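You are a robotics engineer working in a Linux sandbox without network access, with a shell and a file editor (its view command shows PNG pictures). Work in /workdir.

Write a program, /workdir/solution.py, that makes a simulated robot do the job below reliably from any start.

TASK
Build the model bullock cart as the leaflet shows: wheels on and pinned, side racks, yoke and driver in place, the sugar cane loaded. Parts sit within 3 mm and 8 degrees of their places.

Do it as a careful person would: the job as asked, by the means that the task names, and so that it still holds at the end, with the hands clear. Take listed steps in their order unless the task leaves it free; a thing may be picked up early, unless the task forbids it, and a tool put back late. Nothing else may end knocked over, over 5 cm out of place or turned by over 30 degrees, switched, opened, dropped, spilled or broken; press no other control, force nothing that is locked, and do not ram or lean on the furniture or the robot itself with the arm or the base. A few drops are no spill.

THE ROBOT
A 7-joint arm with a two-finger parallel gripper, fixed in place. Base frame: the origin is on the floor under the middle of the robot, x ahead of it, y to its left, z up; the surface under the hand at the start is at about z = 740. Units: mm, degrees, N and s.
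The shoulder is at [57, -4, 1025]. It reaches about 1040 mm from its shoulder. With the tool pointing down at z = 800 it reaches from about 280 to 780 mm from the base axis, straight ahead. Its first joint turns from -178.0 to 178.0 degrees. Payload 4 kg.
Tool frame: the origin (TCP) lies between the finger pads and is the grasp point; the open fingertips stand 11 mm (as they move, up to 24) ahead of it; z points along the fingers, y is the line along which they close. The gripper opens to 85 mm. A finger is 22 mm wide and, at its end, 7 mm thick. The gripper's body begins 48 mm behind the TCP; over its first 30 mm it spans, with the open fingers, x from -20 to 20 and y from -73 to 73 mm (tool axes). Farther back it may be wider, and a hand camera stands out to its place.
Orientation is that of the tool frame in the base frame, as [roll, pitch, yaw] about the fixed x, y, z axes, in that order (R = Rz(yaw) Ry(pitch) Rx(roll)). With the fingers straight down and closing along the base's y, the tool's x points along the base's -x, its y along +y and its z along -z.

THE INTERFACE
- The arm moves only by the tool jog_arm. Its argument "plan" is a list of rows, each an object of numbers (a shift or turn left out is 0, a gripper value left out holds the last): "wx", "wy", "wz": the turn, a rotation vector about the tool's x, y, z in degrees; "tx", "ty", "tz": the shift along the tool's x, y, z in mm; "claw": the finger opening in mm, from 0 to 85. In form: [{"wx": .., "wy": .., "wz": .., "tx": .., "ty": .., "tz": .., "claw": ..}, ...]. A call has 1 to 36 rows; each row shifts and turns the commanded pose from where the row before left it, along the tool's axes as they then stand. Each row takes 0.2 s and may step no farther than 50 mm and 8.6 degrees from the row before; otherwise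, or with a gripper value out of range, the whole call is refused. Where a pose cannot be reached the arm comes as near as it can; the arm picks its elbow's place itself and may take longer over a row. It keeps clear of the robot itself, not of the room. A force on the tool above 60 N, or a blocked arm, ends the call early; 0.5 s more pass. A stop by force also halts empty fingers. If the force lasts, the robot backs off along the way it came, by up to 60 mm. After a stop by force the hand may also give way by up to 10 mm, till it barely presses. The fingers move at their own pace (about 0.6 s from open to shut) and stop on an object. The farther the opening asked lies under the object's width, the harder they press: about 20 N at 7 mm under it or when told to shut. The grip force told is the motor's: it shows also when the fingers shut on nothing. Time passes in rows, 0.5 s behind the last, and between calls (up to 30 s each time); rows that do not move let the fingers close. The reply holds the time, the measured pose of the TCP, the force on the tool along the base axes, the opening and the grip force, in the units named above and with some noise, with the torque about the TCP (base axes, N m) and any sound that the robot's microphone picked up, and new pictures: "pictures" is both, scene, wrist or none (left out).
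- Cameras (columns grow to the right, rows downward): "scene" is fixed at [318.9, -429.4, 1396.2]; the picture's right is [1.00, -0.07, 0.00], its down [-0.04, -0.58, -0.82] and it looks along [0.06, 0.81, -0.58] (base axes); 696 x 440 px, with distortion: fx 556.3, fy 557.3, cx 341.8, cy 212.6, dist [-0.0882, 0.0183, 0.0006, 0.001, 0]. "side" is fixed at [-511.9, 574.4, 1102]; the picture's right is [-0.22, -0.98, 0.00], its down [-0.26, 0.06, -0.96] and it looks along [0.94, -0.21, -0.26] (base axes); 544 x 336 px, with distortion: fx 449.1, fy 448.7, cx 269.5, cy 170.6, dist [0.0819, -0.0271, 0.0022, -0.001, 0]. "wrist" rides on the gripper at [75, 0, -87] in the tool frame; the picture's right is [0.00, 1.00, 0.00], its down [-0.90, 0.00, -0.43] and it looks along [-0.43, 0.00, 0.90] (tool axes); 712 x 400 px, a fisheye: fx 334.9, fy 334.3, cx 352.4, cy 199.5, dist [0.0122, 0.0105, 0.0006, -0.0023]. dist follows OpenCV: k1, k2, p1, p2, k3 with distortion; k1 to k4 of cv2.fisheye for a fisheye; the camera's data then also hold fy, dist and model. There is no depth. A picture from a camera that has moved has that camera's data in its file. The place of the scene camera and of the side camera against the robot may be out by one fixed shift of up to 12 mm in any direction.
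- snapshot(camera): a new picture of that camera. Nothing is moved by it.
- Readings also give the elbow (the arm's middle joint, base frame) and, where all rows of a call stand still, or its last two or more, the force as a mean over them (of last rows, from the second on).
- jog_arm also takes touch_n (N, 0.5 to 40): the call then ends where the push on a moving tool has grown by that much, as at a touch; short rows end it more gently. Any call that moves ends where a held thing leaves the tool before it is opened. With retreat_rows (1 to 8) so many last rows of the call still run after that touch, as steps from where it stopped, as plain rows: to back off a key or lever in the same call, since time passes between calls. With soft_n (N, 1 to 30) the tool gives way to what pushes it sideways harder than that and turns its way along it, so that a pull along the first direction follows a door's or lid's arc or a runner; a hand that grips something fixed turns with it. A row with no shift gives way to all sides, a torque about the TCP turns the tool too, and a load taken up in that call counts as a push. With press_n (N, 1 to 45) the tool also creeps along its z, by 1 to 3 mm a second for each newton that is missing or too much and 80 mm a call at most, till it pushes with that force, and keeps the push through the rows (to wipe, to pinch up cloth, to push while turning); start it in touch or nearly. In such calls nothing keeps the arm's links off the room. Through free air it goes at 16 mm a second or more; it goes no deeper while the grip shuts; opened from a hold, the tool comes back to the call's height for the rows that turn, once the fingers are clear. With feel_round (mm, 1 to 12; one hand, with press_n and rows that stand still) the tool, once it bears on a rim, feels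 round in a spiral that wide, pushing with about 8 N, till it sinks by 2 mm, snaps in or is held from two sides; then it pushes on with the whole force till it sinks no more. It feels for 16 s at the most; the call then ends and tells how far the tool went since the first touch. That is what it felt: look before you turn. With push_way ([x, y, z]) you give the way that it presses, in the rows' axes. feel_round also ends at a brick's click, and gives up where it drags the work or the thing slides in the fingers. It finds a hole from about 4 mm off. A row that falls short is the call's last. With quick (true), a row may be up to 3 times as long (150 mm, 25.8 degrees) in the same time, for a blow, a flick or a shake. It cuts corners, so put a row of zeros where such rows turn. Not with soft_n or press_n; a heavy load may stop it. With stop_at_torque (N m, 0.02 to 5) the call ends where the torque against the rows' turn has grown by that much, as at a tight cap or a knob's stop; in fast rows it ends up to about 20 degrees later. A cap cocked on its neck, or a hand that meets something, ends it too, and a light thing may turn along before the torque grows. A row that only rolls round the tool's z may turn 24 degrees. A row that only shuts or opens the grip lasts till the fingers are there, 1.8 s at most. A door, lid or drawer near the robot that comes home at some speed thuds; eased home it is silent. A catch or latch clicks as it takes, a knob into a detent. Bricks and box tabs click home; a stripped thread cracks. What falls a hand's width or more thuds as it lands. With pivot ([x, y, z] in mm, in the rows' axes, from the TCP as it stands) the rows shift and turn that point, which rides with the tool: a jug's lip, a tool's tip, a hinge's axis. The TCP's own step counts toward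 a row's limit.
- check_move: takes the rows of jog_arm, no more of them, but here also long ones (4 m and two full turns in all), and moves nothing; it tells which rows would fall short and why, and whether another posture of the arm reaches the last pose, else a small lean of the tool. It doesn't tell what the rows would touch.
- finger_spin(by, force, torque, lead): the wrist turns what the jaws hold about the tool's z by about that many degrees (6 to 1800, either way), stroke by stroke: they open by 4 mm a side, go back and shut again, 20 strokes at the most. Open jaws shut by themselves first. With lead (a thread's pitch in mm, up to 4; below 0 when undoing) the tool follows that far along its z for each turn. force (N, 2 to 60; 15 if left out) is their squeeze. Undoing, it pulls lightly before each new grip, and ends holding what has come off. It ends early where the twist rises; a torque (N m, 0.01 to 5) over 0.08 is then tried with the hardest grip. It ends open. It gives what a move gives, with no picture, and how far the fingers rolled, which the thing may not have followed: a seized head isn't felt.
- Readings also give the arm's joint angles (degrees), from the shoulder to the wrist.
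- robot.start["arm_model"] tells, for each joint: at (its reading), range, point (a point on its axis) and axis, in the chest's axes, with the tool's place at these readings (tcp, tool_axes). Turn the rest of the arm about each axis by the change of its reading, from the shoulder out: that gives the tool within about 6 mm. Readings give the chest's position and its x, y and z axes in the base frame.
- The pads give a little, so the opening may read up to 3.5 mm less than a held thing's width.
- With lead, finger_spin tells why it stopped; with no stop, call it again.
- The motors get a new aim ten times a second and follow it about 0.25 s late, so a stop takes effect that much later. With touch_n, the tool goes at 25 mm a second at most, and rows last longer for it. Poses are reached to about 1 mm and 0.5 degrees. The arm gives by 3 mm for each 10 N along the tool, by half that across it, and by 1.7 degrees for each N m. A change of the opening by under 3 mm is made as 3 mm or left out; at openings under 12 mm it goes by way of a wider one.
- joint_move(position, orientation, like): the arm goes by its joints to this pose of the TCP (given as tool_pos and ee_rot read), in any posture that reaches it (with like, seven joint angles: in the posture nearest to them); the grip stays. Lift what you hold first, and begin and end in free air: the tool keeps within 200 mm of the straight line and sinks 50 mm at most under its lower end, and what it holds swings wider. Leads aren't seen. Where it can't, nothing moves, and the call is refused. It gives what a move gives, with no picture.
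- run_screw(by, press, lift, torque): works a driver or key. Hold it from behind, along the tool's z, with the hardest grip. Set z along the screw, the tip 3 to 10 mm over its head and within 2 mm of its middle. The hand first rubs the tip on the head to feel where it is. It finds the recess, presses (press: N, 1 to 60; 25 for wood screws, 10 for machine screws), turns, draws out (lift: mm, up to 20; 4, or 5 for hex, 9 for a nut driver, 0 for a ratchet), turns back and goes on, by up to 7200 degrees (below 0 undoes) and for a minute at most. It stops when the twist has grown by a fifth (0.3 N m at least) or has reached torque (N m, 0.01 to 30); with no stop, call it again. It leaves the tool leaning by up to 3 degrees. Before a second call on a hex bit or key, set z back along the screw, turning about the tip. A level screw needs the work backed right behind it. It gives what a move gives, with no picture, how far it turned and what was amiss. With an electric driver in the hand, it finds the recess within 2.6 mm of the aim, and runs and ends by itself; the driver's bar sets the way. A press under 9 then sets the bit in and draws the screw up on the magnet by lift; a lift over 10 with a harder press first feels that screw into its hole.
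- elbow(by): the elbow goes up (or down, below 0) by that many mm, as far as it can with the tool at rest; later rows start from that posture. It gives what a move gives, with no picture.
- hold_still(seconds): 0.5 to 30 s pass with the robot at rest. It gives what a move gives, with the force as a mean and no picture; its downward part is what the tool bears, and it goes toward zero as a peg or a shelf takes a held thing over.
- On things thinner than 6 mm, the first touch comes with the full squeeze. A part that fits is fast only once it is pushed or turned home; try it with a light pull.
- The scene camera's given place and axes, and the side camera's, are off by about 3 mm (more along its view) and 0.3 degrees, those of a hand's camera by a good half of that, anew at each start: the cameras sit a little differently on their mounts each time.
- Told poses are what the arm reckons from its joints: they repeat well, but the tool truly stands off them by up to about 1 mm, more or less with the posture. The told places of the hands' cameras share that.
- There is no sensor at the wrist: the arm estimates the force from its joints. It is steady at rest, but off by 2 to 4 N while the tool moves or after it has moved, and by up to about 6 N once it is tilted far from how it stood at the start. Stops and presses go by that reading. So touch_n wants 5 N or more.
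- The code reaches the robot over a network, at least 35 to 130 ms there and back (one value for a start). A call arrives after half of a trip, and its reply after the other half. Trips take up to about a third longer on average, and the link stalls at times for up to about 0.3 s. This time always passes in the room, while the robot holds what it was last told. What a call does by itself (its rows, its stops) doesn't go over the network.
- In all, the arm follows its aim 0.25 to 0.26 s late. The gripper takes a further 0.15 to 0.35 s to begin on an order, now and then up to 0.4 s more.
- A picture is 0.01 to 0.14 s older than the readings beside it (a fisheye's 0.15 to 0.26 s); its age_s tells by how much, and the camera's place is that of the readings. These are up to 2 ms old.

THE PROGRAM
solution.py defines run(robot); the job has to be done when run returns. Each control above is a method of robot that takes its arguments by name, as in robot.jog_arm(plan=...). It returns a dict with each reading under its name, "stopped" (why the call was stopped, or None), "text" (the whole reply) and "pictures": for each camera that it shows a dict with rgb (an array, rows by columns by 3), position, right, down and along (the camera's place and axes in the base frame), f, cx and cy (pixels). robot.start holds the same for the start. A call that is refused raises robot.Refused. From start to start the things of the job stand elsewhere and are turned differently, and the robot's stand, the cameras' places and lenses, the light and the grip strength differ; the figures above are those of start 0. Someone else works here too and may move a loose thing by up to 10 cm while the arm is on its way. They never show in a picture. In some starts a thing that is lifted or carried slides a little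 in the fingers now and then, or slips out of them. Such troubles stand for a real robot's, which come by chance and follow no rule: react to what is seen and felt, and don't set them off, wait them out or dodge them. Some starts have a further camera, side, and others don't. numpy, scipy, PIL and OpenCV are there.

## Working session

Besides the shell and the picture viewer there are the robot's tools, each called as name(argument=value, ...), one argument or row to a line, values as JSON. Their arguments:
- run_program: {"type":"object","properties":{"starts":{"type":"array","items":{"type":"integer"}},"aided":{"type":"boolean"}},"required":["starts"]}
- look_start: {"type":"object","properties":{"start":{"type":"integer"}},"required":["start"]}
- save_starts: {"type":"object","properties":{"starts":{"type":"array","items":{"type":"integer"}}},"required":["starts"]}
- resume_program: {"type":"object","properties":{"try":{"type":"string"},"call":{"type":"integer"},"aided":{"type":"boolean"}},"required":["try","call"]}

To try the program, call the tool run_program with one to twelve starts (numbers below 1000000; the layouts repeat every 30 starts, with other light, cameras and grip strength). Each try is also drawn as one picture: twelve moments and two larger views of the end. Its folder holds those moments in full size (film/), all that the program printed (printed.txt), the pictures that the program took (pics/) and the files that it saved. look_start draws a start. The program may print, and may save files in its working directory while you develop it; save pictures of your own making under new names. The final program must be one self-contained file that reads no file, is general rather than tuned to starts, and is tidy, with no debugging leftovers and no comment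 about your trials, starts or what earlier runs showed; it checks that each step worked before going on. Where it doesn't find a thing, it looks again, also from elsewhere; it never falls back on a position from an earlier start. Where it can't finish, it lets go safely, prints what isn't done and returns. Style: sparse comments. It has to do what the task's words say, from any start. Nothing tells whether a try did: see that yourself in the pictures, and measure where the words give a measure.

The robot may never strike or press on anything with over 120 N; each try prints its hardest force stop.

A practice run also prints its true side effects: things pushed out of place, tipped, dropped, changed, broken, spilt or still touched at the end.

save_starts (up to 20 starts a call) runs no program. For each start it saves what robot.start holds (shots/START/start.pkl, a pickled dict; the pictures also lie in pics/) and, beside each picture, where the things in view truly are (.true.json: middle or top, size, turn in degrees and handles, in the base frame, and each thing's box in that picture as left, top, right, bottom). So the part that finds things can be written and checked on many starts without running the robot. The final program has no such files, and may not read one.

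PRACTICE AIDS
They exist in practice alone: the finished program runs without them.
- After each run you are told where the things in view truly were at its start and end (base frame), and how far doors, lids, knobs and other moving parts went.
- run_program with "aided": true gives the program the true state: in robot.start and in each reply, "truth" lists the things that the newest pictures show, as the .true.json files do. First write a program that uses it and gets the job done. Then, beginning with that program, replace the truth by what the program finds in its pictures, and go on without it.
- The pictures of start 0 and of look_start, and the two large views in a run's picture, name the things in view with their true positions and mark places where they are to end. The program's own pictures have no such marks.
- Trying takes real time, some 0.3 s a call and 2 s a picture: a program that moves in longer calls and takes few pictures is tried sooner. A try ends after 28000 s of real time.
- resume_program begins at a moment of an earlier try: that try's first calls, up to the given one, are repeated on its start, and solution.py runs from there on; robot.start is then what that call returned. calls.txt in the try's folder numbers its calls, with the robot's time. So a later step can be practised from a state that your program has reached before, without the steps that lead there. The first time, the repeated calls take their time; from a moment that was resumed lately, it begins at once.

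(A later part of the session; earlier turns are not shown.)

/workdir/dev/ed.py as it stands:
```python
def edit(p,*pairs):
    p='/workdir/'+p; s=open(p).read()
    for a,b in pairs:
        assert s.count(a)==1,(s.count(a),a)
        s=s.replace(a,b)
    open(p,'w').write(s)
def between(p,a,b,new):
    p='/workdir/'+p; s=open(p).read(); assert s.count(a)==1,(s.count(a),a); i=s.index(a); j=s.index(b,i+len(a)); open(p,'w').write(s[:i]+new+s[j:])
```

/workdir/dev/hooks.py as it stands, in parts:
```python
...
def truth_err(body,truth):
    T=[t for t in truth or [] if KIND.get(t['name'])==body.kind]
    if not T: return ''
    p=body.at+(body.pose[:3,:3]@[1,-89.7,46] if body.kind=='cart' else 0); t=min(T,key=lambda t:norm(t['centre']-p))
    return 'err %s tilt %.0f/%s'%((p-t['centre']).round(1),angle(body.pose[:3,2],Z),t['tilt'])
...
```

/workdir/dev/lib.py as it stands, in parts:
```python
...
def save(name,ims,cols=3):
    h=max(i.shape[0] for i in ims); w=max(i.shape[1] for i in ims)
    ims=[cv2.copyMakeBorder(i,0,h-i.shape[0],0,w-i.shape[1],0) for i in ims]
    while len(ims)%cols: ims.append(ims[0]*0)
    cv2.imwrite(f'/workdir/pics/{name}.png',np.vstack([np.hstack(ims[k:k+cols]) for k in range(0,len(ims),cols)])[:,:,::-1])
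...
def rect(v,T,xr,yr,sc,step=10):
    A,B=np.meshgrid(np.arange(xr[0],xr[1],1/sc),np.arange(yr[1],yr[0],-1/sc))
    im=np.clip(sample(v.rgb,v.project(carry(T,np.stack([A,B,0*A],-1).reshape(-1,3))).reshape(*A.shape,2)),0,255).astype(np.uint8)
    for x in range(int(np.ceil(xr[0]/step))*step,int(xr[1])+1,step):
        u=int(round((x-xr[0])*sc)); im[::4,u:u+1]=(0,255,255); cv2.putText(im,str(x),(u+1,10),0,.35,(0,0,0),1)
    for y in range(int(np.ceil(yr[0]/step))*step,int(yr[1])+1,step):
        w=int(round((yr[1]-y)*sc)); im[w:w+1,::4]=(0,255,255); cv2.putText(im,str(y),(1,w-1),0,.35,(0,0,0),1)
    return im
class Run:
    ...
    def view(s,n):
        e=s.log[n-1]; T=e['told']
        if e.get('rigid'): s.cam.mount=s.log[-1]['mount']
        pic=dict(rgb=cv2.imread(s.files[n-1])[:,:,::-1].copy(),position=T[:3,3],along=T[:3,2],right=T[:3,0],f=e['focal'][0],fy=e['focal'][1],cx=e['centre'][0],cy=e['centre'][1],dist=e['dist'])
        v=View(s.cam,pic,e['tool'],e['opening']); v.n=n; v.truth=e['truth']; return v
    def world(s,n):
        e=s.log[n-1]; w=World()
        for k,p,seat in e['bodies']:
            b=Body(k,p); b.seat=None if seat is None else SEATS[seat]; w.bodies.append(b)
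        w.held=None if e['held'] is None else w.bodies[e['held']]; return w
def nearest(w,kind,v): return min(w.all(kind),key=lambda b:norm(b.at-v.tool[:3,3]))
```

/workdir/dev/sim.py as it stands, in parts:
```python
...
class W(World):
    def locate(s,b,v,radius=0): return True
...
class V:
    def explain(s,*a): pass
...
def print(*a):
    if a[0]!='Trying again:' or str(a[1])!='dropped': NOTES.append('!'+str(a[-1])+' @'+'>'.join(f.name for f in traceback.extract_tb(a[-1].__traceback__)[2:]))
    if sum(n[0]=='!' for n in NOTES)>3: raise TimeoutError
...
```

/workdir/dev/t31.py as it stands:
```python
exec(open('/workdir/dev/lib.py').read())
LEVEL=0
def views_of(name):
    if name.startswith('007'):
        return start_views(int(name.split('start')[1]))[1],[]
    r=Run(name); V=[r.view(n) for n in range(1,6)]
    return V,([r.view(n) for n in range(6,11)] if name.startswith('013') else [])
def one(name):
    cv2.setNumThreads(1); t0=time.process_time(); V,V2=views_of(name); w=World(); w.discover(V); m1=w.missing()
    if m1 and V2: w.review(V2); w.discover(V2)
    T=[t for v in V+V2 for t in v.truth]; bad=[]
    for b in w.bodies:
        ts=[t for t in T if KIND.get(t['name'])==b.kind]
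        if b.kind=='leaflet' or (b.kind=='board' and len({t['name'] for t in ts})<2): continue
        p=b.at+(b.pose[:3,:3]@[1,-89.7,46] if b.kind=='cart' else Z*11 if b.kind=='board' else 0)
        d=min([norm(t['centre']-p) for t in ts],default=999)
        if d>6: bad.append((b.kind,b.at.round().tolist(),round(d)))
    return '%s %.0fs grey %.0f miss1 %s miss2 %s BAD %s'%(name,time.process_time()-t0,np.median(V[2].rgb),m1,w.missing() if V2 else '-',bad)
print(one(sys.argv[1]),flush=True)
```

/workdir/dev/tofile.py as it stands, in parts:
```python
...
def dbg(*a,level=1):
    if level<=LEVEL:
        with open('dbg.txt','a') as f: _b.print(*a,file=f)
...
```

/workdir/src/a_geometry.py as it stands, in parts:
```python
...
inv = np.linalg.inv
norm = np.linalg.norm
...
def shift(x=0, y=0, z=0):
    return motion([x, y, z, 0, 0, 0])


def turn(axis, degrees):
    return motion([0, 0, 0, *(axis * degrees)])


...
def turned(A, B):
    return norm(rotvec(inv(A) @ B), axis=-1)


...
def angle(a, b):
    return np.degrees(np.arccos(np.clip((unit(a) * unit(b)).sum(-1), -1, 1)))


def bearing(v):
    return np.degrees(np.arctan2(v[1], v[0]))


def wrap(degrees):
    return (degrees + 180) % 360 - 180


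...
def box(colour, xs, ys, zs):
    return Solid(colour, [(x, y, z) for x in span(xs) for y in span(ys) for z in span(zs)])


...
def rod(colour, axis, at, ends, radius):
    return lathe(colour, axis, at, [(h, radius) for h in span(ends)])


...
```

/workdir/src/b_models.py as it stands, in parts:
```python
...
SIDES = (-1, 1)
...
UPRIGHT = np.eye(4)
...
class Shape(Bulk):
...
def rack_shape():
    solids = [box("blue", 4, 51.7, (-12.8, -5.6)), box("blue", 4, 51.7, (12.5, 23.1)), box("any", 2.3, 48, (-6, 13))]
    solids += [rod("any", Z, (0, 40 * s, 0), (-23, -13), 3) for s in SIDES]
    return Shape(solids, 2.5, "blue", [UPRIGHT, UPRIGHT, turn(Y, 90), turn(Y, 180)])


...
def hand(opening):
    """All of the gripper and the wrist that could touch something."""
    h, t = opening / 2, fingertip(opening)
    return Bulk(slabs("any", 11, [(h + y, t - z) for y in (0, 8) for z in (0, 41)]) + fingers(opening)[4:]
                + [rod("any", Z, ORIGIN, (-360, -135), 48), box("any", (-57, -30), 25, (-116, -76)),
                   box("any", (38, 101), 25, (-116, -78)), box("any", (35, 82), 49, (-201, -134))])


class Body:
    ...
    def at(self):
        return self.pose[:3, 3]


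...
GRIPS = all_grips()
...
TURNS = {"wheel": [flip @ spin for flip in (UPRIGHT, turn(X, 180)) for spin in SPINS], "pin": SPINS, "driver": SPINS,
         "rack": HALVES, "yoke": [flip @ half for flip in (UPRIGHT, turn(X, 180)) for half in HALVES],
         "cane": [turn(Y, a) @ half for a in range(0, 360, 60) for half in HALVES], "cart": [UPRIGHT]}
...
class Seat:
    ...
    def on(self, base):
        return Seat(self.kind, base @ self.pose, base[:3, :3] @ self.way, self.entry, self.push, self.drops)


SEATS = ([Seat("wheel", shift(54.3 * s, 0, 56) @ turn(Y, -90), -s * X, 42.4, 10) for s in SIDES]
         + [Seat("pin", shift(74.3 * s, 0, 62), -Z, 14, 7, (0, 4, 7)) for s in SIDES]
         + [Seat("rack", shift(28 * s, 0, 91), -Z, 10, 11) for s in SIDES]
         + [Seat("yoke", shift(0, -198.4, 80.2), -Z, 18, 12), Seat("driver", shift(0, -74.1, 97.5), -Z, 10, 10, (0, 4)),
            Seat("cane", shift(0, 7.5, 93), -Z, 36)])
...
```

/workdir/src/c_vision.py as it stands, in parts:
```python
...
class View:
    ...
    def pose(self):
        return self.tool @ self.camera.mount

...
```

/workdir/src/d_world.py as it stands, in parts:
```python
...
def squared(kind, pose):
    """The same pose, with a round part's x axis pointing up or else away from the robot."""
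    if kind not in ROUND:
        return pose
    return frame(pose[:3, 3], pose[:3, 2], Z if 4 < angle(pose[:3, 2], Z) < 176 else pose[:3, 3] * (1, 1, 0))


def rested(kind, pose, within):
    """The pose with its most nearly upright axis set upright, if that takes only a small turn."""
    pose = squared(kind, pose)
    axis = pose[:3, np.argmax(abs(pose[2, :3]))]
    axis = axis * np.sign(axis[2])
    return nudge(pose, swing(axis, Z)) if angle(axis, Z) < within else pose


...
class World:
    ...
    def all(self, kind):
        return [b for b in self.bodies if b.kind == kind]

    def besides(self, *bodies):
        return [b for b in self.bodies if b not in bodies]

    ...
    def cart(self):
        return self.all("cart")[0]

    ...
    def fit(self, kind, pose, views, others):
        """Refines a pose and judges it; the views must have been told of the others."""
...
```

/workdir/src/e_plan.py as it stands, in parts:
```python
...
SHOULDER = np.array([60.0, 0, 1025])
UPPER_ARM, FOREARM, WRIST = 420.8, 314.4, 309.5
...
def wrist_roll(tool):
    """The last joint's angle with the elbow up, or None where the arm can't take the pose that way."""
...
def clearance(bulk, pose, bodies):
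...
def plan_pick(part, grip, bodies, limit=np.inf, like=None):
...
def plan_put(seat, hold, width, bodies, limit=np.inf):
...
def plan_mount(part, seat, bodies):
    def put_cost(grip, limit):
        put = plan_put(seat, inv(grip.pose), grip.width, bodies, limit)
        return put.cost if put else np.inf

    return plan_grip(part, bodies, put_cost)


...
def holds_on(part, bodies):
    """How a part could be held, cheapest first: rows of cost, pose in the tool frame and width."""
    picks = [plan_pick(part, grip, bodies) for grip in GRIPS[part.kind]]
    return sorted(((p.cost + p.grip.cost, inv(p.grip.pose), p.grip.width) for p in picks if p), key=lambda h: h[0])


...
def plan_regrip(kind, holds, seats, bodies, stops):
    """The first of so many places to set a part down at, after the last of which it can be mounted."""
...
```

```bash
cd /workdir; export OMP_NUM_THREADS=1 OPENBLAS_NUM_THREADS=1; cat dev/reg.sh; cat > dev/t51.py <<'E'
exec(open('/workdir/dev/lib.py').read())
import re
# replays every rack locate of the given runs
kind=sys.argv[1]; rows=[]
for name in sys.argv[2:]:
    r=Run(name)
    for l in open(r.dir+'/dbg.txt'):
        m=re.match(r'(locate|preclose) %s ([\d,]+) '%kind,l)
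        if not m: continue
        ns=list(map(int,m[2].split(','))); V=[r.view(n) for n in ns]; w=r.world(ns[-1]); 
        if not w.all(kind): continue
        b=nearest(w,kind,V[-1]); LEVEL=0
        if m[1]=='locate': f=w.locate(b,V)
        else:
            for v in V: v.explain(w.besides(b))
            f=w.fit(kind,b.pose,V,w.besides(b)); b.pose=f.pose
        print(name,m[1],ns,'NONE' if not f else '%.2f %.2f %.2f %.2f'%f[1:],truth_err(b,V[-1].truth),'askew %.1f'%turned(squared(kind,b.pose),rested(kind,b.pose,90)),'| was',l.split('] ',1)[1].strip()[:70],flush=True)
E
python - <<'E'
exec(open('/workdir/dev/ed.py').read())
between('src/b_models.py','def rack_shape():','def yoke_shape','''def rack_shape():
    solids = [box("blue", 3.9, 51.7, (-12.6, -5)), box("blue", 3.9, 51.7, (11.4, 23))]
    solids += [rod("blue", Z, (0, 40 * s, 0), (-22.3, -12.6), 2.8) for s in SIDES]
    solids += [rod("yellow", Z, (0, y, 0), (-5, 11.4), 2.4) for y in np.linspace(-46, 46, 8)]
    return Shape(solids, 2.5, "blue", [UPRIGHT, UPRIGHT, turn(Y, 90), turn(Y, 180)])


''')
E
(python dev/t51.py rack 017_start152 017_start166 > /tmp/r1.txt &  python dev/t51.py rack 017_start169 017_start160 017_start172 > /tmp/r2.txt; wait); cat /tmp/r1.txt /tmp/r2.txt | cut -c9-200
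```

```text
#!/bin/bash
cd /workdir; export OMP_NUM_THREADS=1 OPENBLAS_NUM_THREADS=1
ls runs | grep -E "^(007|008|010|012|013)" | xargs -P2 -n1 timeout 200 python dev/t31.py
t152 locate [46, 47] 0.28 0.83 0.83 1.00 err [ 0.6  0.2 -1.2] tilt 1/0 askew 0.7 | was 0.34 0.89 0.89 0.98 err [ 0.7  0.1 -1.4] tilt 1/0
t152 preclose [46, 47, 48] 0.36 0.85 0.85 0.98 err [ 0.5  0.1 -1.4] tilt 0/0 askew 0.5 | was 0.46 0.90 0.90 0.98 err [ 0.6 -0.  -1.6] tilt 1/0
t152 locate [54, 55] 0.28 0.81 0.80 1.00 err [ 0.7 -0.1 -0.9] tilt 1/0 askew 0.8 | was 0.34 0.87 0.87 0.99 err [ 0.8 -0.2 -1.1] tilt 1/0
t152 preclose [54, 55, 56] 0.36 0.84 0.84 0.96 err [ 0.6 -0.4 -1.4] tilt 0/0 askew 0.4 | was 0.46 0.89 0.89 0.98 err [ 0.6 -0.5 -1.7] tilt 1/0
t152 locate [61, 62] 0.26 0.69 0.54 0.95 err [ 0.3  0.1 -2.2] tilt 0/0 askew 0.3 | was 0.32 0.77 0.62 0.98 err [-0.   0.2 -2.8] tilt 1/0
t152 locate [63, 64] 0.51 0.93 0.93 0.94 err [-0.1 -0.1 -0.8] tilt 90/90 askew 0.4 | was 0.53 0.97 0.97 0.78 err [0.8 0.1 0.9] tilt 83/90
t152 locate [65, 66] 0.51 0.94 0.94 0.88 err [ 0.2 -0.3 -0.6] tilt 90/90 askew 0.5 | was 0.53 0.96 0.96 0.82 err [ 1.  -0.1  0.6] tilt 84/90
t152 locate [67, 68] 0.50 0.92 0.92 0.88 err [0.1 0.3 0.1] tilt 91/90 askew 1.0 | was 0.49 0.97 0.97 0.47 err [-0.1  0.5  0.3] tilt 90/90
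t152 preclose [67, 68, 69] 0.72 0.72 0.72 0.54 err [-42.3 -37.3   0.9] tilt 91/84 askew 2.1 | was 0.72 0.78 0.78 0.27 err [-43.5 -37.   -0.8] tilt 91/84
t152 locate [70, 71, 72] 0.30 0.69 0.46 0.97 err [-0.5  0.9  2.4] tilt 1/0 askew 0.5 | was 0.85 0.96 0.96 0.96 err [-2.4  1.6  1.5] tilt 93/90
t152 locate [73, 74] 0.57 0.90 0.90 0.97 err [-1.2  0.5 -0.7] tilt 90/90 askew 0.4 | was 0.59 0.95 0.95 0.94 err [-1.7  0.6  0.5] tilt 93/90
t152 locate [75, 76] 0.50 0.93 0.93 0.93 err [-0.1  0.5 -0.1] tilt 90/90 askew 0.3 | was 0.51 0.96 0.96 0.86 err [-0.3  0.5  2.1] tilt 97/90
t152 preclose [75, 76, 77] 0.73 0.93 0.93 0.90 err [-0.2  0.3 -0.9] tilt 89/90 askew 0.6 | was 0.72 0.96 0.96 0.66 err [0.6 1.3 0.4] tilt 85/90
t152 locate [78, 79, 80] 0.30 0.68 0.43 0.95 err [-0.5  1.3  1.5] tilt 0/0 askew 0.5 | was 0.86 0.97 0.97 0.97 err [-2.3  1.5  0.7] tilt 93/90
t152 locate [81, 82] 0.57 0.90 0.90 0.98 err [-1.3  0.3 -0.8] tilt 91/90 askew 0.5 | was 0.59 0.95 0.95 0.94 err [-1.9  0.4  0.5] tilt 93/90
t152 locate [83, 84] 0.51 0.94 0.93 0.92 err [-0.1  0.  -0.8] tilt 90/90 askew 0.4 | was 0.52 0.95 0.95 0.87 err [0.7 1.  1.8] tilt 96/90
t152 preclose [83, 84, 85] 0.72 0.93 0.93 0.90 err [-0.1 -0.  -0.7] tilt 90/90 askew 0.4 | was 0.71 0.97 0.97 0.53 err [0.5 0.9 0.1] tilt 85/90
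t152 locate [86, 87, 88] 0.30 0.67 0.46 0.96 err [-0.7  1.2  0.8] tilt 0/0 askew 0.4 | was 0.85 0.97 0.97 0.89 err [-1.4  2.2  0.4] tilt 93/90
t152 locate [89, 90] 0.57 0.89 0.89 0.97 err [-1.1  0.8 -0.6] tilt 90/90 askew 0.6 | was 0.59 0.94 0.94 0.92 err [-1.5  0.8  0.7] tilt 92/90
t152 locate [91, 92] 0.51 0.93 0.92 0.93 err [ 0.2  0.7 -0.8] tilt 90/90 askew 0.3 | was 0.52 0.93 0.93 0.86 err [0.3 1.  1.5] tilt 96/90
t152 preclose [91, 92, 93] 0.73 0.93 0.93 0.89 err [ 0.3  0.5 -0.6] tilt 89/90 askew 0.5 | was 0.71 0.94 0.94 0.61 err [1.  1.7 0.8] tilt 84/90
t152 locate [94, 95, 96] 0.29 0.69 0.48 0.95 err [-1.2  1.1  0.4] tilt 1/0 askew 0.7 | was 0.83 0.97 0.93 0.92 err [-1.5  1.8  0.7] tilt 94/90
t152 locate [97, 98] 0.52 0.88 0.88 0.97 err [-1.1  0.3 -0.7] tilt 91/90 askew 0.7 | was 0.50 0.95 0.95 0.95 err [-1.5  0.4  0.5] tilt 93/90
t152 locate [102, 103] 0.53 0.90 0.89 0.96 err [-1.   0.4 -0.7] tilt 90/90 askew 0.5 | was 0.51 0.95 0.95 0.95 err [-1.5  0.5  0.6] tilt 93/90
t152 locate [107, 108] 0.53 0.89 0.89 0.97 err [-0.9  0.5 -0.8] tilt 90/90 askew 0.5 | was 0.52 0.95 0.95 0.94 err [-1.4  0.5  0.6] tilt 93/90
t152 locate [112, 113] 0.53 0.89 0.89 0.95 err [-1.1  0.4 -0.3] tilt 91/90 askew 0.7 | was 0.52 0.96 0.96 0.95 err [-1.2  0.3  0.3] tilt 93/90
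t152 locate [117, 118] 0.53 0.89 0.89 0.96 err [-1.   0.4 -0.7] tilt 90/90 askew 0.5 | was 0.51 0.96 0.95 0.94 err [-1.4  0.4  0.6] tilt 94/90
t166 locate [46, 47] 0.29 0.65 0.63 1.00 err [ 1.4  0.1 -0.4] tilt 0/0 askew 0.0 | was 0.35 0.67 0.67 1.00 err [ 1.5 -0.1 -0.9] tilt 1/0
t166 preclose [46, 47, 48] 0.37 0.72 0.71 0.98 err [ 1.4 -0.3 -0.8] tilt 0/0 askew 0.2 | was 0.46 0.75 0.75 0.96 err [ 1.4 -0.5 -1.4] tilt 0/0
t166 locate [54, 55] 0.29 0.68 0.67 1.00 err [ 1.1  0.4 -0.5] tilt 0/0 askew 0.1 | was 0.35 0.71 0.71 0.98 err [ 1.1  0.1 -1.1] tilt 1/0
t166 preclose [54, 55, 56] 0.37 0.73 0.72 0.99 err [ 0.9  0.2 -0.3] tilt 0/0 askew 0.4 | was 0.46 0.77 0.77 0.98 err [ 0.9  0.1 -0.8] tilt 0/0
t166 locate [61, 62] 0.29 0.56 0.44 1.00 err [ 1.  -0.8 -1.2] tilt 0/0 askew 0.4 | was 0.34 0.62 0.52 0.99 err [ 1.2 -0.9 -1.5] tilt 1/0
t166 locate [63, 64] 0.52 0.76 0.76 0.95 err [ 1.1 -1.4  0. ] tilt 90/90 askew 0.1 | was 0.53 0.73 0.73 0.93 err [ 0.6 -1.2 -0.7] tilt 93/90
t166 locate [65, 66] 0.52 0.79 0.78 0.92 err [ 1.2 -1.4  0.2] tilt 90/90 askew 0.3 | was 0.54 0.77 0.77 0.90 err [ 0.7 -1.2 -0.5] tilt 93/90
t166 locate [67, 68] 0.50 0.91 0.90 0.92 err [ 0.4 -1.   1.3] tilt 90/90 askew 0.1 | was 0.50 0.95 0.95 0.89 err [ 0.3 -0.2  2.3] tilt 95/90
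t166 preclose [67, 68, 69] 0.75 0.92 0.92 0.86 err [ 0.3 -1.1  1.1] tilt 90/90 askew 0.3 | was 0.78 0.97 0.97 0.80 err [ 0.3 -1.3 -1.1] tilt 78/90
t166 locate [73, 74] 0.54 0.82 0.82 0.91 err [ 0.4 -1.1 -0.2] tilt 90/90 askew 0.4 | was 0.57 0.89 0.89 0.77 err [ 1.2 -1.1 -1.9] tilt 87/90
t166 locate [78, 79] 0.54 0.83 0.82 0.87 err [ 0.4 -1.3 -0.6] tilt 91/90 askew 0.7 | was 0.57 0.88 0.88 0.84 err [ 1.1 -1.  -2.1] tilt 86/90
t166 locate [83, 84] 0.54 0.83 0.83 0.93 err [ 0.1 -0.9  0.5] tilt 90/90 askew 0.2 | was 0.57 0.89 0.89 0.79 err [ 0.9 -1.  -1.1] tilt 86/90
t166 locate [88, 89] 0.54 0.83 0.83 0.94 err [ 0.2 -1.1  0.2] tilt 90/90 askew 0.2 | was 0.57 0.89 0.89 0.80 err [ 1.  -1.1 -1.3] tilt 86/90
t166 locate [93, 94] 0.54 0.85 0.85 0.87 err [ 0.3 -1.2  0.1] tilt 90/90 askew 0.2 | was 0.57 0.92 0.92 0.77 err [ 1.1 -1.  -1.6] tilt 86/90
t169 locate [46, 47] 0.29 0.75 0.74 1.00 err [ 0.  -0.1 -0.6] tilt 0/0 askew 0.1 | was 0.35 0.77 0.77 0.98 err [ 0.1 -0.1 -1. ] tilt 0/0
t169 preclose [46, 47, 48] 0.36 0.80 0.79 0.98 err [ 0.1 -0.  -0.4] tilt 0/0 askew 0.2 | was 0.46 0.81 0.81 0.98 err [ 0.1 -0.  -0.8] tilt 0/0
t169 locate [54, 55] 0.29 0.77 0.76 1.00 err [-0.3 -0.  -0.3] tilt 0/0 askew 0.4 | was 0.35 0.80 0.80 0.98 err [-0.3 -0.1 -0.7] tilt 1/0
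t169 preclose [54, 55, 56] 0.37 0.81 0.80 0.94 err [-0.4 -0.3 -0.9] tilt 1/0 askew 0.6 | was 0.47 0.84 0.84 0.91 err [-0.4 -0.4 -1.4] tilt 1/0
t169 locate [61, 62] 0.31 0.83 0.78 0.99 err [ 0.3 -0.2 -0.4] tilt 0/0 askew 0.1 | was 0.37 0.86 0.86 0.98 err [ 0.4 -0.5 -0.8] tilt 1/0
t169 locate [63, 64] 0.49 0.88 0.87 0.92 err [ 0.3 -0.6 -0.4] tilt 90/90 askew 0.6 | was 0.52 0.87 0.87 0.78 err [ 0.6 -1.1 -2.3] tilt 83/90
t169 locate [65, 66] 0.48 0.90 0.90 0.90 err [ 0.4 -0.4  0.6] tilt 90/90 askew 0.3 | was 0.51 0.90 0.90 0.74 err [0.9 0.2 1.1] tilt 81/90
t169 locate [70, 71] 0.57 0.91 0.91 0.99 err [ 0.1 -0.3 -0.1] tilt 90/90 askew 0.4 | was 0.59 0.99 0.99 0.96 err [ 0.9 -1.  -2.5] tilt 86/90
t169 locate [75, 76] NONE err [-7.1 62.  -2.5] tilt 86/90 askew 4.5 | was NONE err [-7.1 62.  -2.5] tilt 86/90
t169 locate [77, 78] 0.47 0.89 0.87 0.91 err [-0.1 -0.2  1.2] tilt 90/90 askew 0.3 | was 0.48 0.94 0.94 0.65 err [-0.1 -0.3 -0.5] tilt 90/90
t169 locate [79, 80] 0.52 0.90 0.90 0.97 err [-0.4 -0.1  0.6] tilt 90/90 askew 0.3 | was 0.55 0.93 0.93 0.80 err [-0.  -0.2 -0.8] tilt 82/90
t169 locate [84, 85] 0.57 0.88 0.87 0.97 err [-0.8 -0.2  0.7] tilt 90/90 askew 0.4 | was 0.60 0.96 0.96 0.96 err [-0.1 -0.8 -1.6] tilt 85/90
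t169 locate [89, 90] 0.57 0.89 0.88 0.97 err [-0.7 -0.3  0.4] tilt 90/90 askew 0.2 | was 0.60 0.97 0.97 0.96 err [ 0.  -1.  -1.9] tilt 85/90
t169 locate [94, 95] 0.57 0.88 0.88 0.98 err [-0.7 -0.1  0.4] tilt 90/90 askew 0.2 | was 0.60 0.96 0.96 0.95 err [-0.6 -0.3 -0.2] tilt 85/90
t169 locate [99, 100] 0.57 0.88 0.87 0.99 err [-0.5 -0.1  0.2] tilt 90/90 askew 0.3 | was 0.60 0.96 0.96 0.98 err [-0.  -0.6 -1.7] tilt 85/90
t169 locate [104, 105] 0.57 0.87 0.87 0.99 err [-0.6 -0.2  0.2] tilt 90/90 askew 0.4 | was 0.60 0.96 0.96 0.98 err [-0.1 -0.7 -1.6] tilt 85/90
t160 locate [92, 93] 0.29 0.82 0.81 1.00 err [ 0.9  0.6 -0.5] tilt 0/0 askew 0.3 | was 0.35 0.89 0.89 0.96 err [ 1.   0.5 -0.9] tilt 1/0
t160 preclose [92, 93, 94] 0.37 0.86 0.85 1.00 err [ 0.8  0.6 -0.3] tilt 0/0 askew 0.2 | was 0.47 0.90 0.90 0.98 err [ 0.9  0.5 -0.6] tilt 0/0
t160 locate [100, 101] 0.29 0.83 0.82 1.00 err [ 1.   0.9 -0.5] tilt 0/0 askew 0.4 | was 0.35 0.90 0.90 0.97 err [ 1.1  0.7 -0.9] tilt 1/0
t160 preclose [100, 101, 102] 0.37 0.86 0.86 1.00 err [ 0.9  0.7 -0.5] tilt 0/0 askew 0.3 | was 0.47 0.91 0.91 0.97 err [ 0.9  0.5 -0.9] tilt 1/0
t160 locate [107, 108] 0.31 0.84 0.78 1.00 err [0.8 0.7 0.7] tilt 0/0 askew 0.3 | was 0.37 0.88 0.87 0.97 err [1.  0.5 0.3] tilt 1/0
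t160 locate [109, 110] 0.54 0.92 0.92 0.91 err [-0.1  0.3  0.1] tilt 90/90 askew 0.3 | was 0.57 0.99 0.99 0.79 err [-0.1  0.9  0.1] tilt 85/90
t160 locate [111, 112] 0.54 0.92 0.92 0.92 err [-0.2  0.3  0.2] tilt 90/90 askew 0.2 | was 0.56 0.99 0.99 0.78 err [-0.2  0.9 -0. ] tilt 86/90
t160 locate [113, 114] 0.50 0.94 0.94 0.89 err [-0.5  0.5  1.1] tilt 91/90 askew 0.7 | was 0.52 0.97 0.97 0.64 err [-0.1  1.6  1.6] tilt 81/90
t160 preclose [113, 114, 115] 0.73 0.93 0.93 0.86 err [-0.4  0.4  0.9] tilt 91/90 askew 0.6 | was 0.71 0.99 0.99 0.65 err [-0.3 -0.2 -0.2] tilt 92/90
t160 locate [116, 117, 118] 0.30 0.69 0.46 0.97 err [-0.5  0.2 -0.1] tilt 0/0 askew 0.2 | was 0.86 0.98 0.98 0.87 err [-1.4  0.8  0.3] tilt 93/90
t160 locate [119, 120] 0.58 0.91 0.91 0.98 err [-0.6  0.5  0.2] tilt 90/90 askew 0.3 | was 0.59 0.97 0.97 0.92 err [-0.3  0.5 -0.1] tilt 92/90
t160 locate [121, 122] 0.53 0.96 0.95 0.93 err [-0.   0.8  1.8] tilt 90/90 askew 0.2 | was 0.56 0.98 0.98 0.82 err [-0.   0.8  2.3] tilt 95/90
t160 preclose [121, 122, 123] 0.78 0.96 0.96 0.87 err [-0.   0.7  1.2] tilt 90/90 askew 0.3 | was 0.83 0.96 0.96 0.83 err [-0.3  0.6  3.4] tilt 77/90
t160 locate [128, 129] 0.32 0.74 0.66 0.96 err [-0.5  0.8  0.5] tilt 90/90 askew 0.2 | was 0.28 0.71 0.71 0.75 err [ 0.2  0.2 -0. ] tilt 90/90
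t160 locate [130, 131] 0.32 0.74 0.66 0.96 err [-0.4  0.7 -0. ] tilt 90/90 askew 0.2 | was 0.22 0.85 0.85 0.74 err [ 2.   0.2 -0.7] tilt 90/90
t160 locate [132, 133] 0.53 0.77 0.64 0.92 err [-1.3 -0.2 -0.4] tilt 90/90 askew 0.2 | was 0.57 0.87 0.77 0.95 err [-1.1  0.1 -1.1] tilt 90/90
t160 preclose [132, 133, 134] 0.78 0.80 0.55 0.92 err [-0.9 -0.1 -0.2] tilt 90/90 askew 0.2 | was 0.85 0.88 0.62 0.91 err [-1.2 -0.1 -1. ] tilt 90/90
t160 locate [139, 140] 0.32 0.74 0.66 0.93 err [0.1 0.2 0.1] tilt 90/90 askew 0.2 | was 0.28 0.71 0.70 0.79 err [ 0.8 -0.5 -0.2] tilt 90/90
t160 locate [141, 142] 0.32 0.74 0.67 0.93 err [-0.2  0.1  0.4] tilt 90/90 askew 0.2 | was 0.22 0.83 0.83 0.76 err [ 2.3 -0.4  0.1] tilt 90/90
t160 locate [143, 144] 0.53 0.78 0.66 0.95 err [ 0.8 -0.4 -0.8] tilt 90/90 askew 1.0 | was 0.57 0.88 0.79 0.98 err [ 0.9 -0.2 -1.5] tilt 90/90
t160 preclose [143, 144, 145] 0.79 0.80 0.56 0.91 err [ 0.1 -0.7 -0.2] tilt 90/90 askew 0.2 | was 0.85 0.89 0.63 0.94 err [ 0.2 -0.6 -1.3] tilt 90/90
t160 locate [150, 151] 0.32 0.75 0.66 0.95 err [-0.7  0.2  0.3] tilt 90/90 askew 0.2 | was 0.28 0.71 0.71 0.77 err [ 0.  -0.4 -0. ] tilt 90/90
t160 locate [152, 153] 0.32 0.74 0.69 0.95 err [-0.6  0.   0.1] tilt 90/90 askew 0.2 | was 0.22 0.84 0.83 0.76 err [ 2.  -0.5 -0.8] tilt 90/90
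t160 locate [154, 155] 0.53 0.77 0.65 0.92 err [-1.  -0.7 -0.2] tilt 90/90 askew 0.2 | was 0.57 0.87 0.78 0.93 err [-0.7 -0.3 -0.9] tilt 90/90
t160 preclose [154, 155, 156] 0.79 0.80 0.56 0.92 err [-0.5 -0.4 -0.3] tilt 90/90 askew 0.3 | was 0.85 0.89 0.63 0.93 err [-0.5 -0.3 -0.9] tilt 90/90
t160 locate [161, 162] 0.32 0.73 0.67 0.94 err [-0.5  0.9  0.5] tilt 90/90 askew 0.2 | was 0.28 0.70 0.70 0.77 err [0.1 0.2 0.4] tilt 90/90
t160 locate [163, 164] 0.32 0.74 0.66 0.94 err [-0.2  0.8  0.1] tilt 90/90 askew 0.2 | was 0.22 0.83 0.83 0.72 err [ 2.2  0.3 -0.7] tilt 90/90
t160 locate [165, 166] 0.53 0.78 0.66 0.95 err [-0.4  0.2 -0.4] tilt 90/90 askew 0.1 | was 0.57 0.88 0.77 0.94 err [-0.4  0.4 -0.9] tilt 90/90
t160 preclose [165, 166, 167] 0.78 0.81 0.56 0.94 err [-0.6  0.2 -0.3] tilt 90/90 askew 0.1 | was 0.85 0.89 0.62 0.91 err [-0.8  0.2 -0.6] tilt 90/90
t160 locate [173, 174] 0.53 0.82 0.80 0.91 err [-0.3  0.3  0.5] tilt 90/90 askew 0.1 | was 0.56 0.84 0.84 0.86 err [ 0.1 -0.1 -1. ] tilt 85/90
t160 locate [175, 176] 0.57 0.90 0.89 0.97 err [-0.3  0.9  0.5] tilt 90/90 askew 0.0 | was 0.60 0.98 0.98 0.97 err [ 0.4  0.4 -1.8] tilt 85/90
t160 locate [180, 181] 0.53 0.83 0.82 0.89 err [-0.3  0.2  0.3] tilt 90/90 askew 0.0 | was 0.56 0.86 0.86 0.86 err [-0.  -0.  -0.6] tilt 84/90
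t160 locate [185, 186] 0.53 0.81 0.80 0.80 err [-0.3  0.2 -0.4] tilt 91/90 askew 0.8 | was 0.56 0.82 0.82 0.86 err [-0.2  0.3 -0.1] tilt 84/90
t160 locate [187, 188] 0.51 0.89 0.88 0.91 err [0.4 1.  1.2] tilt 91/90 askew 1.0 | was 0.53 0.98 0.98 0.79 err [0.2 0.8 0.5] tilt 92/90
t160 preclose [187, 188, 189] 0.74 0.91 0.90 0.90 err [0.3 0.8 0.9] tilt 90/90 askew 0.7 | was 0.77 0.98 0.98 0.77 err [0.3 0.7 0.3] tilt 91/90
t160 locate [194, 195] 0.27 0.66 0.66 0.80 err [-15.5  12.8  -2.4] tilt 2/90 askew 1.8 | was 0.56 0.77 0.77 0.66 err [-8.1  6.1  5.1] tilt 108/90
t160 locate [199, 200] 0.54 0.82 0.81 0.89 err [-0.4  0.6  0.4] tilt 90/90 askew 0.1 | was 0.57 0.87 0.87 0.86 err [-0.   0.1 -1.3] tilt 85/90
t160 locate [201, 202] 0.57 0.89 0.89 0.96 err [-0.3  0.6  0. ] tilt 90/90 askew 0.3 | was 0.60 0.98 0.98 0.97 err [ 0.4  0.  -2.1] tilt 85/90
t160 locate [206, 207] 0.53 0.82 0.81 0.92 err [-0.4  0.6  0. ] tilt 90/90 askew 0.4 | was 0.56 0.85 0.85 0.87 err [-0.   0.2 -1.3] tilt 84/90
t160 locate [211, 212] 0.53 0.80 0.79 0.90 err [-0.3  0.6  0.4] tilt 90/90 askew 0.2 | was 0.56 0.82 0.82 0.91 err [-0.   0.3 -0.8] tilt 84/90
t160 locate [216, 217] 0.53 0.82 0.80 0.91 err [-0.2  0.8 -0.2] tilt 90/90 askew 0.4 | was 0.56 0.84 0.84 0.93 err [ 0.3  0.4 -2.1] tilt 84/90
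t160 locate [221, 222] 0.53 0.81 0.80 0.91 err [-0.5  0.5  0.3] tilt 90/90 askew 0.2 | was 0.56 0.84 0.84 0.92 err [-0.   0.1 -1.5] tilt 84/90
t172 locate [46, 47] 0.29 0.69 0.69 0.99 err [-0.3  0.2 -0.6] tilt 1/0 askew 0.6 | was 0.35 0.72 0.72 0.98 err [-0.2  0.2 -0.9] tilt 1/0
t172 preclose [46, 47, 48] 0.36 0.75 0.75 0.99 err [-0.3  0.4 -0.6] tilt 0/0 askew 0.2 | was 0.46 0.77 0.77 0.98 err [-0.3  0.3 -0.9] tilt 1/0
t172 locate [54, 55] 0.29 0.81 0.80 0.99 err [-0.3  0.1  0.3] tilt 1/0 askew 0.7 | was 0.35 0.87 0.87 0.99 err [-0.2  0.   0.1] tilt 1/0
t172 preclose [54, 55, 56] 0.37 0.83 0.82 0.98 err [-0.3 -0.1 -0.2] tilt 0/0 askew 0.3 | was 0.46 0.87 0.87 0.97 err [-0.2 -0.2 -0.5] tilt 1/0
t172 locate [61, 62] 0.27 0.66 0.48 0.93 err [-0.8 -0.  -0.7] tilt 1/0 askew 0.6 | was 0.34 0.73 0.53 0.95 err [-1.2  0.1 -1.6] tilt 1/0
t172 locate [63, 64] 0.56 0.91 0.91 0.89 err [-0.1 -0.1 -0.4] tilt 90/90 askew 0.5 | was 0.58 0.97 0.97 0.85 err [-0.1  0.2 -0. ] tilt 92/90
t172 locate [65, 66] 0.56 0.90 0.90 0.88 err [-0.1  0.2 -0.4] tilt 90/90 askew 0.7 | was 0.58 0.97 0.96 0.83 err [-0.1  0.5 -0.1] tilt 92/90
t172 locate [67, 68] 0.52 0.94 0.94 0.89 err [0.1 0.4 0.6] tilt 90/90 askew 0.2 | was 0.55 0.98 0.98 0.90 err [-0.   0.2  2.4] tilt 95/90
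t172 preclose [67, 68, 69] 0.78 0.95 0.95 0.86 err [0.1 0.3 0.5] tilt 90/90 askew 0.5 | was 0.84 0.94 0.94 0.76 err [-0.1 -0.5  3.8] tilt 76/90
t172 locate [74, 75] 0.34 0.66 0.65 0.91 err [-0.4  0.5 -0.5] tilt 90/90 askew 0.1 | was 0.29 0.63 0.63 0.87 err [-0.3 -0.1 -0.9] tilt 90/90
t172 locate [76, 77] 0.21 0.60 0.57 0.96 err [-0.5  0.3 -0.7] tilt 90/90 askew 0.1 | was 0.19 0.57 0.57 0.99 err [-0.5 -0.1 -1.1] tilt 90/90
t172 locate [78, 79] 0.52 0.83 0.49 0.92 err [ 0.5  0.1 -0.9] tilt 90/90 askew 0.2 | was 0.55 0.89 0.57 0.93 err [-0.2  0.1 -1.7] tilt 90/90
t172 preclose [78, 79, 80] 0.78 0.84 0.43 0.93 err [ 0.1  0.  -0.6] tilt 90/90 askew 0.1 | was 0.84 0.91 0.52 0.94 err [ 0.6 -0.1 -0.4] tilt 90/90
t172 locate [85, 86] 0.17 0.94 0.79 0.90 err [ 0.4 -0.4 -7.4] tilt 90/90 askew 0.2 | was 0.27 0.92 0.76 0.97 err [ 0.2 -0.5 -0.2] tilt 90/90
t172 locate [90, 91] 0.34 0.81 0.79 0.97 err [-0.4  0.1 -0.5] tilt 90/90 askew 0.1 | was 0.30 0.84 0.84 0.92 err [-0.5 -0.3 -1. ] tilt 90/90
t172 locate [92, 93] 0.20 0.72 0.68 0.94 err [-0.6  0.2 -0.4] tilt 90/90 askew 0.2 | was 0.19 0.75 0.74 0.97 err [-0.7 -0.1 -0.5] tilt 90/90
t172 locate [94, 95] 0.27 0.78 0.71 0.84 err [ 0.5 -0.4 -1.6] tilt 90/90 askew 0.0 | was 0.26 0.89 0.79 0.93 err [ 3.1  0.3 -2.3] tilt 90/90
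t172 preclose [94, 95, 96] 0.35 0.82 0.71 0.86 err [ 1.1 -0.6 -1.8] tilt 90/90 askew 0.1 | was 0.45 0.84 0.70 0.91 err [ 1.7 -0.3 -1.8] tilt 90/90
t172 locate [102, 103] 0.58 0.87 0.87 0.98 err [-0.2  1.2  0.4] tilt 90/90 askew 0.4 | was 0.59 0.92 0.92 0.99 err [-0.1  0.7  0.1] tilt 92/90
t172 locate [104, 105] 0.58 0.88 0.88 0.95 err [ 0.1  1.  -0.5] tilt 90/90 askew 0.4 | was 0.59 0.93 0.93 0.95 err [ 0.3  0.5 -1.1] tilt 92/90
t172 locate [106, 107] 0.52 0.94 0.94 0.89 err [0.3 1.2 0.6] tilt 89/90 askew 0.6 | was 0.55 0.97 0.97 0.88 err [-0.  1.  1.] tilt 94/90
t172 preclose [106, 107, 108] 0.78 0.95 0.95 0.91 err [0.2 1.3 0.5] tilt 90/90 askew 0.5 | was 0.82 0.98 0.98 0.92 err [-0.1  1.   0.6] tilt 92/90
t172 locate [113, 114] 0.32 0.72 0.68 0.87 err [-0.8 -0.2 -0. ] tilt 90/90 askew 0.1 | was 0.28 0.70 0.69 0.80 err [-0.2 -1.2 -1.1] tilt 90/90
t172 locate [115, 116] 0.23 0.80 0.77 0.88 err [-0.9 -0.1 -0. ] tilt 90/90 askew 0.1 | was 0.23 0.82 0.81 0.79 err [-0.2 -1.1 -1. ] tilt 90/90
t172 locate [117, 118] 0.52 0.78 0.40 0.94 err [-0.8 -0.8 -0.7] tilt 90/90 askew 0.4 | was 0.57 0.86 0.40 0.96 err [-0.1 -0.3 -1.7] tilt 90/90
t172 preclose [117, 118, 119] 0.77 0.80 0.38 0.93 err [-0.5 -0.6 -0.6] tilt 90/90 askew 0.1 | was 0.85 0.88 0.38 0.91 err [-0.7 -0.5 -1.1] tilt 90/90
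t172 locate [124, 125] 0.30 0.87 0.86 0.87 err [ 1.4 -1.1 -0.8] tilt 90/90 askew 0.1 | was 0.38 0.91 0.91 0.89 err [ 1.5 -1.  -0.8] tilt 90/90
t172 preclose [124, 125, 126] 0.38 0.88 0.88 0.86 err [ 0.8 -0.9 -0.7] tilt 90/90 askew 0.2 | was 0.50 0.90 0.90 0.86 err [ 1.2 -1.  -0.8] tilt 90/90
t172 locate [131, 132] 0.27 0.82 0.77 0.96 err [-0.1  0.6 -0.4] tilt 1/0 askew 0.9 | was 0.34 0.86 0.84 0.95 err [-0.2  0.7 -0.8] tilt 1/0
t172 locate [136, 137] 0.28 0.70 0.50 0.94 err [0.3 0.5 0.3] tilt 1/0 askew 0.6 | was 0.34 0.75 0.54 0.95 err [ 0.3  0.4 -0. ] tilt 1/0
t172 preclose [136, 137, 138] 0.36 0.76 0.59 0.96 err [ 0.3  0.  -0.8] tilt 1/0 askew 0.6 | was 0.46 0.80 0.61 0.96 err [ 0.4  0.1 -0.7] tilt 1/0
t172 locate [143, 144] 0.28 0.53 0.44 0.96 err [-0.7 -0.1 -0.6] tilt 0/0 askew 0.5 | was 0.34 0.59 0.50 0.96 err [-0.5 -0.  -0.8] tilt 1/0
```

```bash
cd /workdir; export OMP_NUM_THREADS=1 OPENBLAS_NUM_THREADS=1; cat > /tmp/a.py <<'E'
exec(open('/workdir/dev/lib.py').read())
LEVEL=0
for name,ns in (('017_start160',(130,131)),('017_start160',(141,142)),('017_start160',(152,153)),('017_start172',(76,77)),('017_start172',(92,93)),('017_start172',(115,116))):
    r=Run(name); V=[r.view(n) for n in ns]; w=r.world(ns[-1]); b=nearest(w,'rack',V[-1]); w.locate(b,V); O=w.besides(b)
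    seat=[s for s in SEATS if s.kind=='rack' and not any(o.seat is s for o in w.bodies)][0].on(w.cart.pose)
    board=nearest(w,'board',V[-1]); L=inv(board.pose)@b.pose
    print(name,ns,b.at.round(),'on board',L[:3,3].round(1),'yaw',round(bearing(L[:3,0])),'up',b.pose[2,:3].round(2))
    for k,g in enumerate(GRIPS['rack'][:14]):
        put=plan_put(seat,inv(g.pose),g.width,O); pick=plan_pick(b,g,O)
        tools=b.pose@np.array(TURNS['rack'])@g.pose
        print('  ',k,'put',put and round(put.cost),'pick',pick and round(pick.cost),[(round(angle(t[:3,2],-Z)),wrist_roll(t) and round(wrist_roll(t)),round(norm(t[:3,3]-WRIST*t[:3,2]-SHOULDER)),round(clearance(hand(13),t,O))) for t in tools if angle(t[:3,2],-Z)<80]) if k>=4 else 0
E
python /tmp/a.py
```

```text
017_start160 (130, 131) [120. 621. 812.] on board [-1.9 -1.7 72.2] yaw 48 up [0. 1. 0.]
   4 put 37 pick None [(72, None, 946, 20)]
   5 put 32 pick None [(72, None, 946, -9)]
   6 put 26 pick None [(72, None, 952, 20)]
   7 put 21 pick None [(72, None, 952, -8)]
   8 put 38 pick None [(65, None, 934, 20)]
   9 put 23 pick None [(65, None, 934, 5)]
   10 put None pick None [(58, None, 912, 20)]
   11 put None pick None [(58, None, 912, 18)]
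   12 put None pick None [(45, None, 867, 20)]
   13 put None pick None [(45, None, 867, 20)]
017_start160 (141, 142) [118. 621. 812.] on board [-0.3 -0.8 72.3] yaw 48 up [0. 1. 0.]
   4 put 37 pick None [(72, None, 946, 20)]
   5 put 32 pick None [(72, None, 946, -9)]
   6 put 26 pick None [(72, None, 952, 20)]
   7 put 21 pick None [(72, None, 952, -9)]
   8 put 38 pick None [(65, None, 934, 20)]
   9 put 23 pick None [(65, None, 934, 5)]
   10 put None pick None [(58, None, 912, 20)]
   11 put None pick None [(58, None, 912, 18)]
   12 put None pick None [(45, None, 867, 20)]
   13 put None pick None [(45, None, 867, 20)]
017_start160 (152, 153) [116. 621. 812.] on board [ 0.8 -0.1 72.4] yaw 48 up [0. 1. 0.]
   4 put 37 pick None [(72, None, 947, 20)]
   5 put 32 pick None [(72, None, 947, -9)]
   6 put 26 pick None [(72, None, 952, 20)]
   7 put 21 pick None [(72, None, 952, -9)]
   8 put 38 pick None [(65, None, 934, 20)]
   9 put 23 pick None [(65, None, 934, 5)]
   10 put None pick None [(58, None, 913, 20)]
   11 put None pick None [(58, None, 913, 18)]
   12 put None pick None [(45, None, 867, 20)]
   13 put None pick None [(45, None, 867, 20)]
017_start172 (76, 77) [221. 583. 811.] on board [-1.8 -1.3 71.9] yaw -139 up [ 0. -1. -0.]
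   4 put 36 pick None [(72, None, 317, 20)]
   5 put 28 pick None [(72, None, 317, -10)]
   6 put 28 pick None [(72, None, 311, 20)]
   7 put 20 pick None [(72, None, 311, -9)]
   8 put None pick None [(65, None, 313, 20)]
   9 put 22 pick None [(65, None, 313, 3)]
   10 put None pick None [(58, None, 325, 20)]
   11 put None pick None [(58, None, 325, 17)]
   12 put None pick None [(45, None, 366, 20)]
   13 put None pick None [(45, None, 366, 20)]
017_start172 (92, 93) [636.  75. 812.] on board [ 54.  -69.5  72.1] yaw 177 up [ 0. -1.  0.]
   4 put 36 pick None [(72, None, 430, 20)]
   5 put 28 pick None [(72, None, 430, 7)]
   6 put 28 pick None [(72, None, 428, 20)]
   7 put 20 pick None [(72, None, 428, 7)]
   8 put None pick None [(65, None, 424, 20)]
   9 put 22 pick None [(65, None, 424, 20)]
   10 put None pick 43 [(58, 159, 425, 20)]
   11 put None pick 27 [(58, -21, 425, 20)]
   12 put None pick 27 [(45, 139, 440, 20)]
   13 put None pick 18 [(45, -41, 440, 20)]
017_start172 (115, 116) [224. 584. 812.] on board [ 1.   1.2 72.4] yaw -133 up [ 0.  1. -0.]
   4 put 36 pick None [(72, None, 925, 20)]
   5 put 28 pick None [(72, None, 925, -8)]
   6 put 28 pick None [(72, None, 931, 20)]
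   7 put 20 pick None [(72, None, 931, -9)]
   8 put None pick None [(65, None, 913, 20)]
   9 put 22 pick None [(65, None, 913, 4)]
   10 put None pick None [(58, None, 892, 20)]
   11 put None pick None [(58, None, 892, 15)]
   12 put None pick None [(45, None, 847, 20)]
   13 put None pick None [(45, None, 847, 20)]
```

```bash
cd /workdir; export OMP_NUM_THREADS=1 OPENBLAS_NUM_THREADS=1; cat > /tmp/a.py <<'E'
exec(open('/workdir/dev/lib.py').read())
LEVEL=0
for name,ns in (('017_start160',(119,120)),('017_start160',(130,131)),('017_start172',(65,66)),('017_start172',(76,77)),('017_start172',(92,93)),('017_start172',(115,116))):
    r=Run(name); V=[r.view(n) for n in ns]; w=r.world(ns[-1]); b=nearest(w,'rack',V[-1]); w.locate(b,V); O=w.besides(b)
    seats=[s.on(w.cart.pose) for s in SEATS if s.kind=='rack' and not any(o.seat is s for o in w.bodies)]
    H=holds_on(b,O); print(name,ns,[(round(h[0]),[k for k,g in enumerate(GRIPS['rack']) if np.allclose(inv(g.pose),h[1])][0]) for h in H],[o.at.round() for o in w.all('board')])
    for stops in (1,2):
        t0=time.time(); f=plan_regrip('rack',H,seats,O,stops)
        if f:
            P=f[0].pose@f[1].pose; m=plan_mount(Body('rack',P),seats[0],O)
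            print('  stops',stops,P[:3,3].round(),'top dir vs outward',round(wrap(bearing(P[:3,2])-bearing(P[:3,3]-SHOULDER))),m and round(m.cost),'%.1fs'%(time.time()-t0))
        else: print('  stops',stops,None,'%.1fs'%(time.time()-t0))
E
python /tmp/a.py
```

```text
017_start160 (119, 120) [(56, 18), (59, 15), (60, 19), (65, 17), (74, 14), (80, 16)] [array([117., 621., 741.]), array([524., 224., 740.])]
  stops 1 None 24.6s
  stops 2 [117. 620. 812.] top dir vs outward 9 None 4.8s
017_start160 (130, 131) [(58, 27), (62, 26), (69, 31), (72, 19), (73, 30), (77, 18), (81, 23), (88, 22)] [array([117., 620., 740.]), array([524., 224., 740.])]
  stops 1 None 21.8s
  stops 2 [117. 621. 812.] top dir vs outward 9 None 18.1s
017_start172 (65, 66) [(73, 20), (73, 21), (80, 16), (92, 17)] [array([222., 582., 741.]), array([632., 163., 741.])]
  stops 1 None 27.6s
  stops 2 [222. 582. 813.] top dir vs outward -164 None 3.5s
017_start172 (76, 77) [(58, 28), (58, 27), (63, 29), (64, 26), (69, 32), (69, 31), (72, 20), (74, 33), (74, 30), (79, 21), (81, 24), (89, 25)] [array([223., 583., 739.]), array([632., 163., 741.])]
  stops 1 [131. 576. 811.] top dir vs outward -128 84 3.5s
  stops 2 [223. 583. 811.] top dir vs outward -29 None 3.2s
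017_start172 (92, 93) [(52, 13), (53, 11), (58, 28), (62, 12), (67, 29), (69, 32), (69, 10), (77, 33), (82, 24), (97, 25)] [array([223., 583., 739.]), array([632., 163., 739.])]
  stops 1 [223. 583. 811.] top dir vs outward 106 84 0.6s
  stops 2 [223. 583. 811.] top dir vs outward -119 None 0.8s
017_start172 (115, 116) [(58, 27), (63, 26), (69, 31), (72, 19), (73, 30), (79, 18), (81, 23), (89, 22)] [array([222., 584., 740.]), array([632., 163., 739.])]
  stops 1 [632. 163. 811.] top dir vs outward 129 79 4.1s
  stops 2 [223. 584. 811.] top dir vs outward 151 None 4.3s
```

```bash
cd /workdir; export OMP_NUM_THREADS=1 OPENBLAS_NUM_THREADS=1; cat > /tmp/a.py <<'E'
exec(open('/workdir/dev/lib.py').read())
r=Run('017_start172'); ims=[]
w=r.world(150)
for n,b in ((63,w.all('board')[0]),(5,w.all('board')[0]),(150,w.all('board')[1]),(1,w.all('board')[1])):
    v=r.view(n); ims.append(rect(v,b.pose@shift(z=20),(-130,130),(-150,150),1.5,20))
save('m',ims,4)
E
python /tmp/a.py
```

```text
(no output)
```

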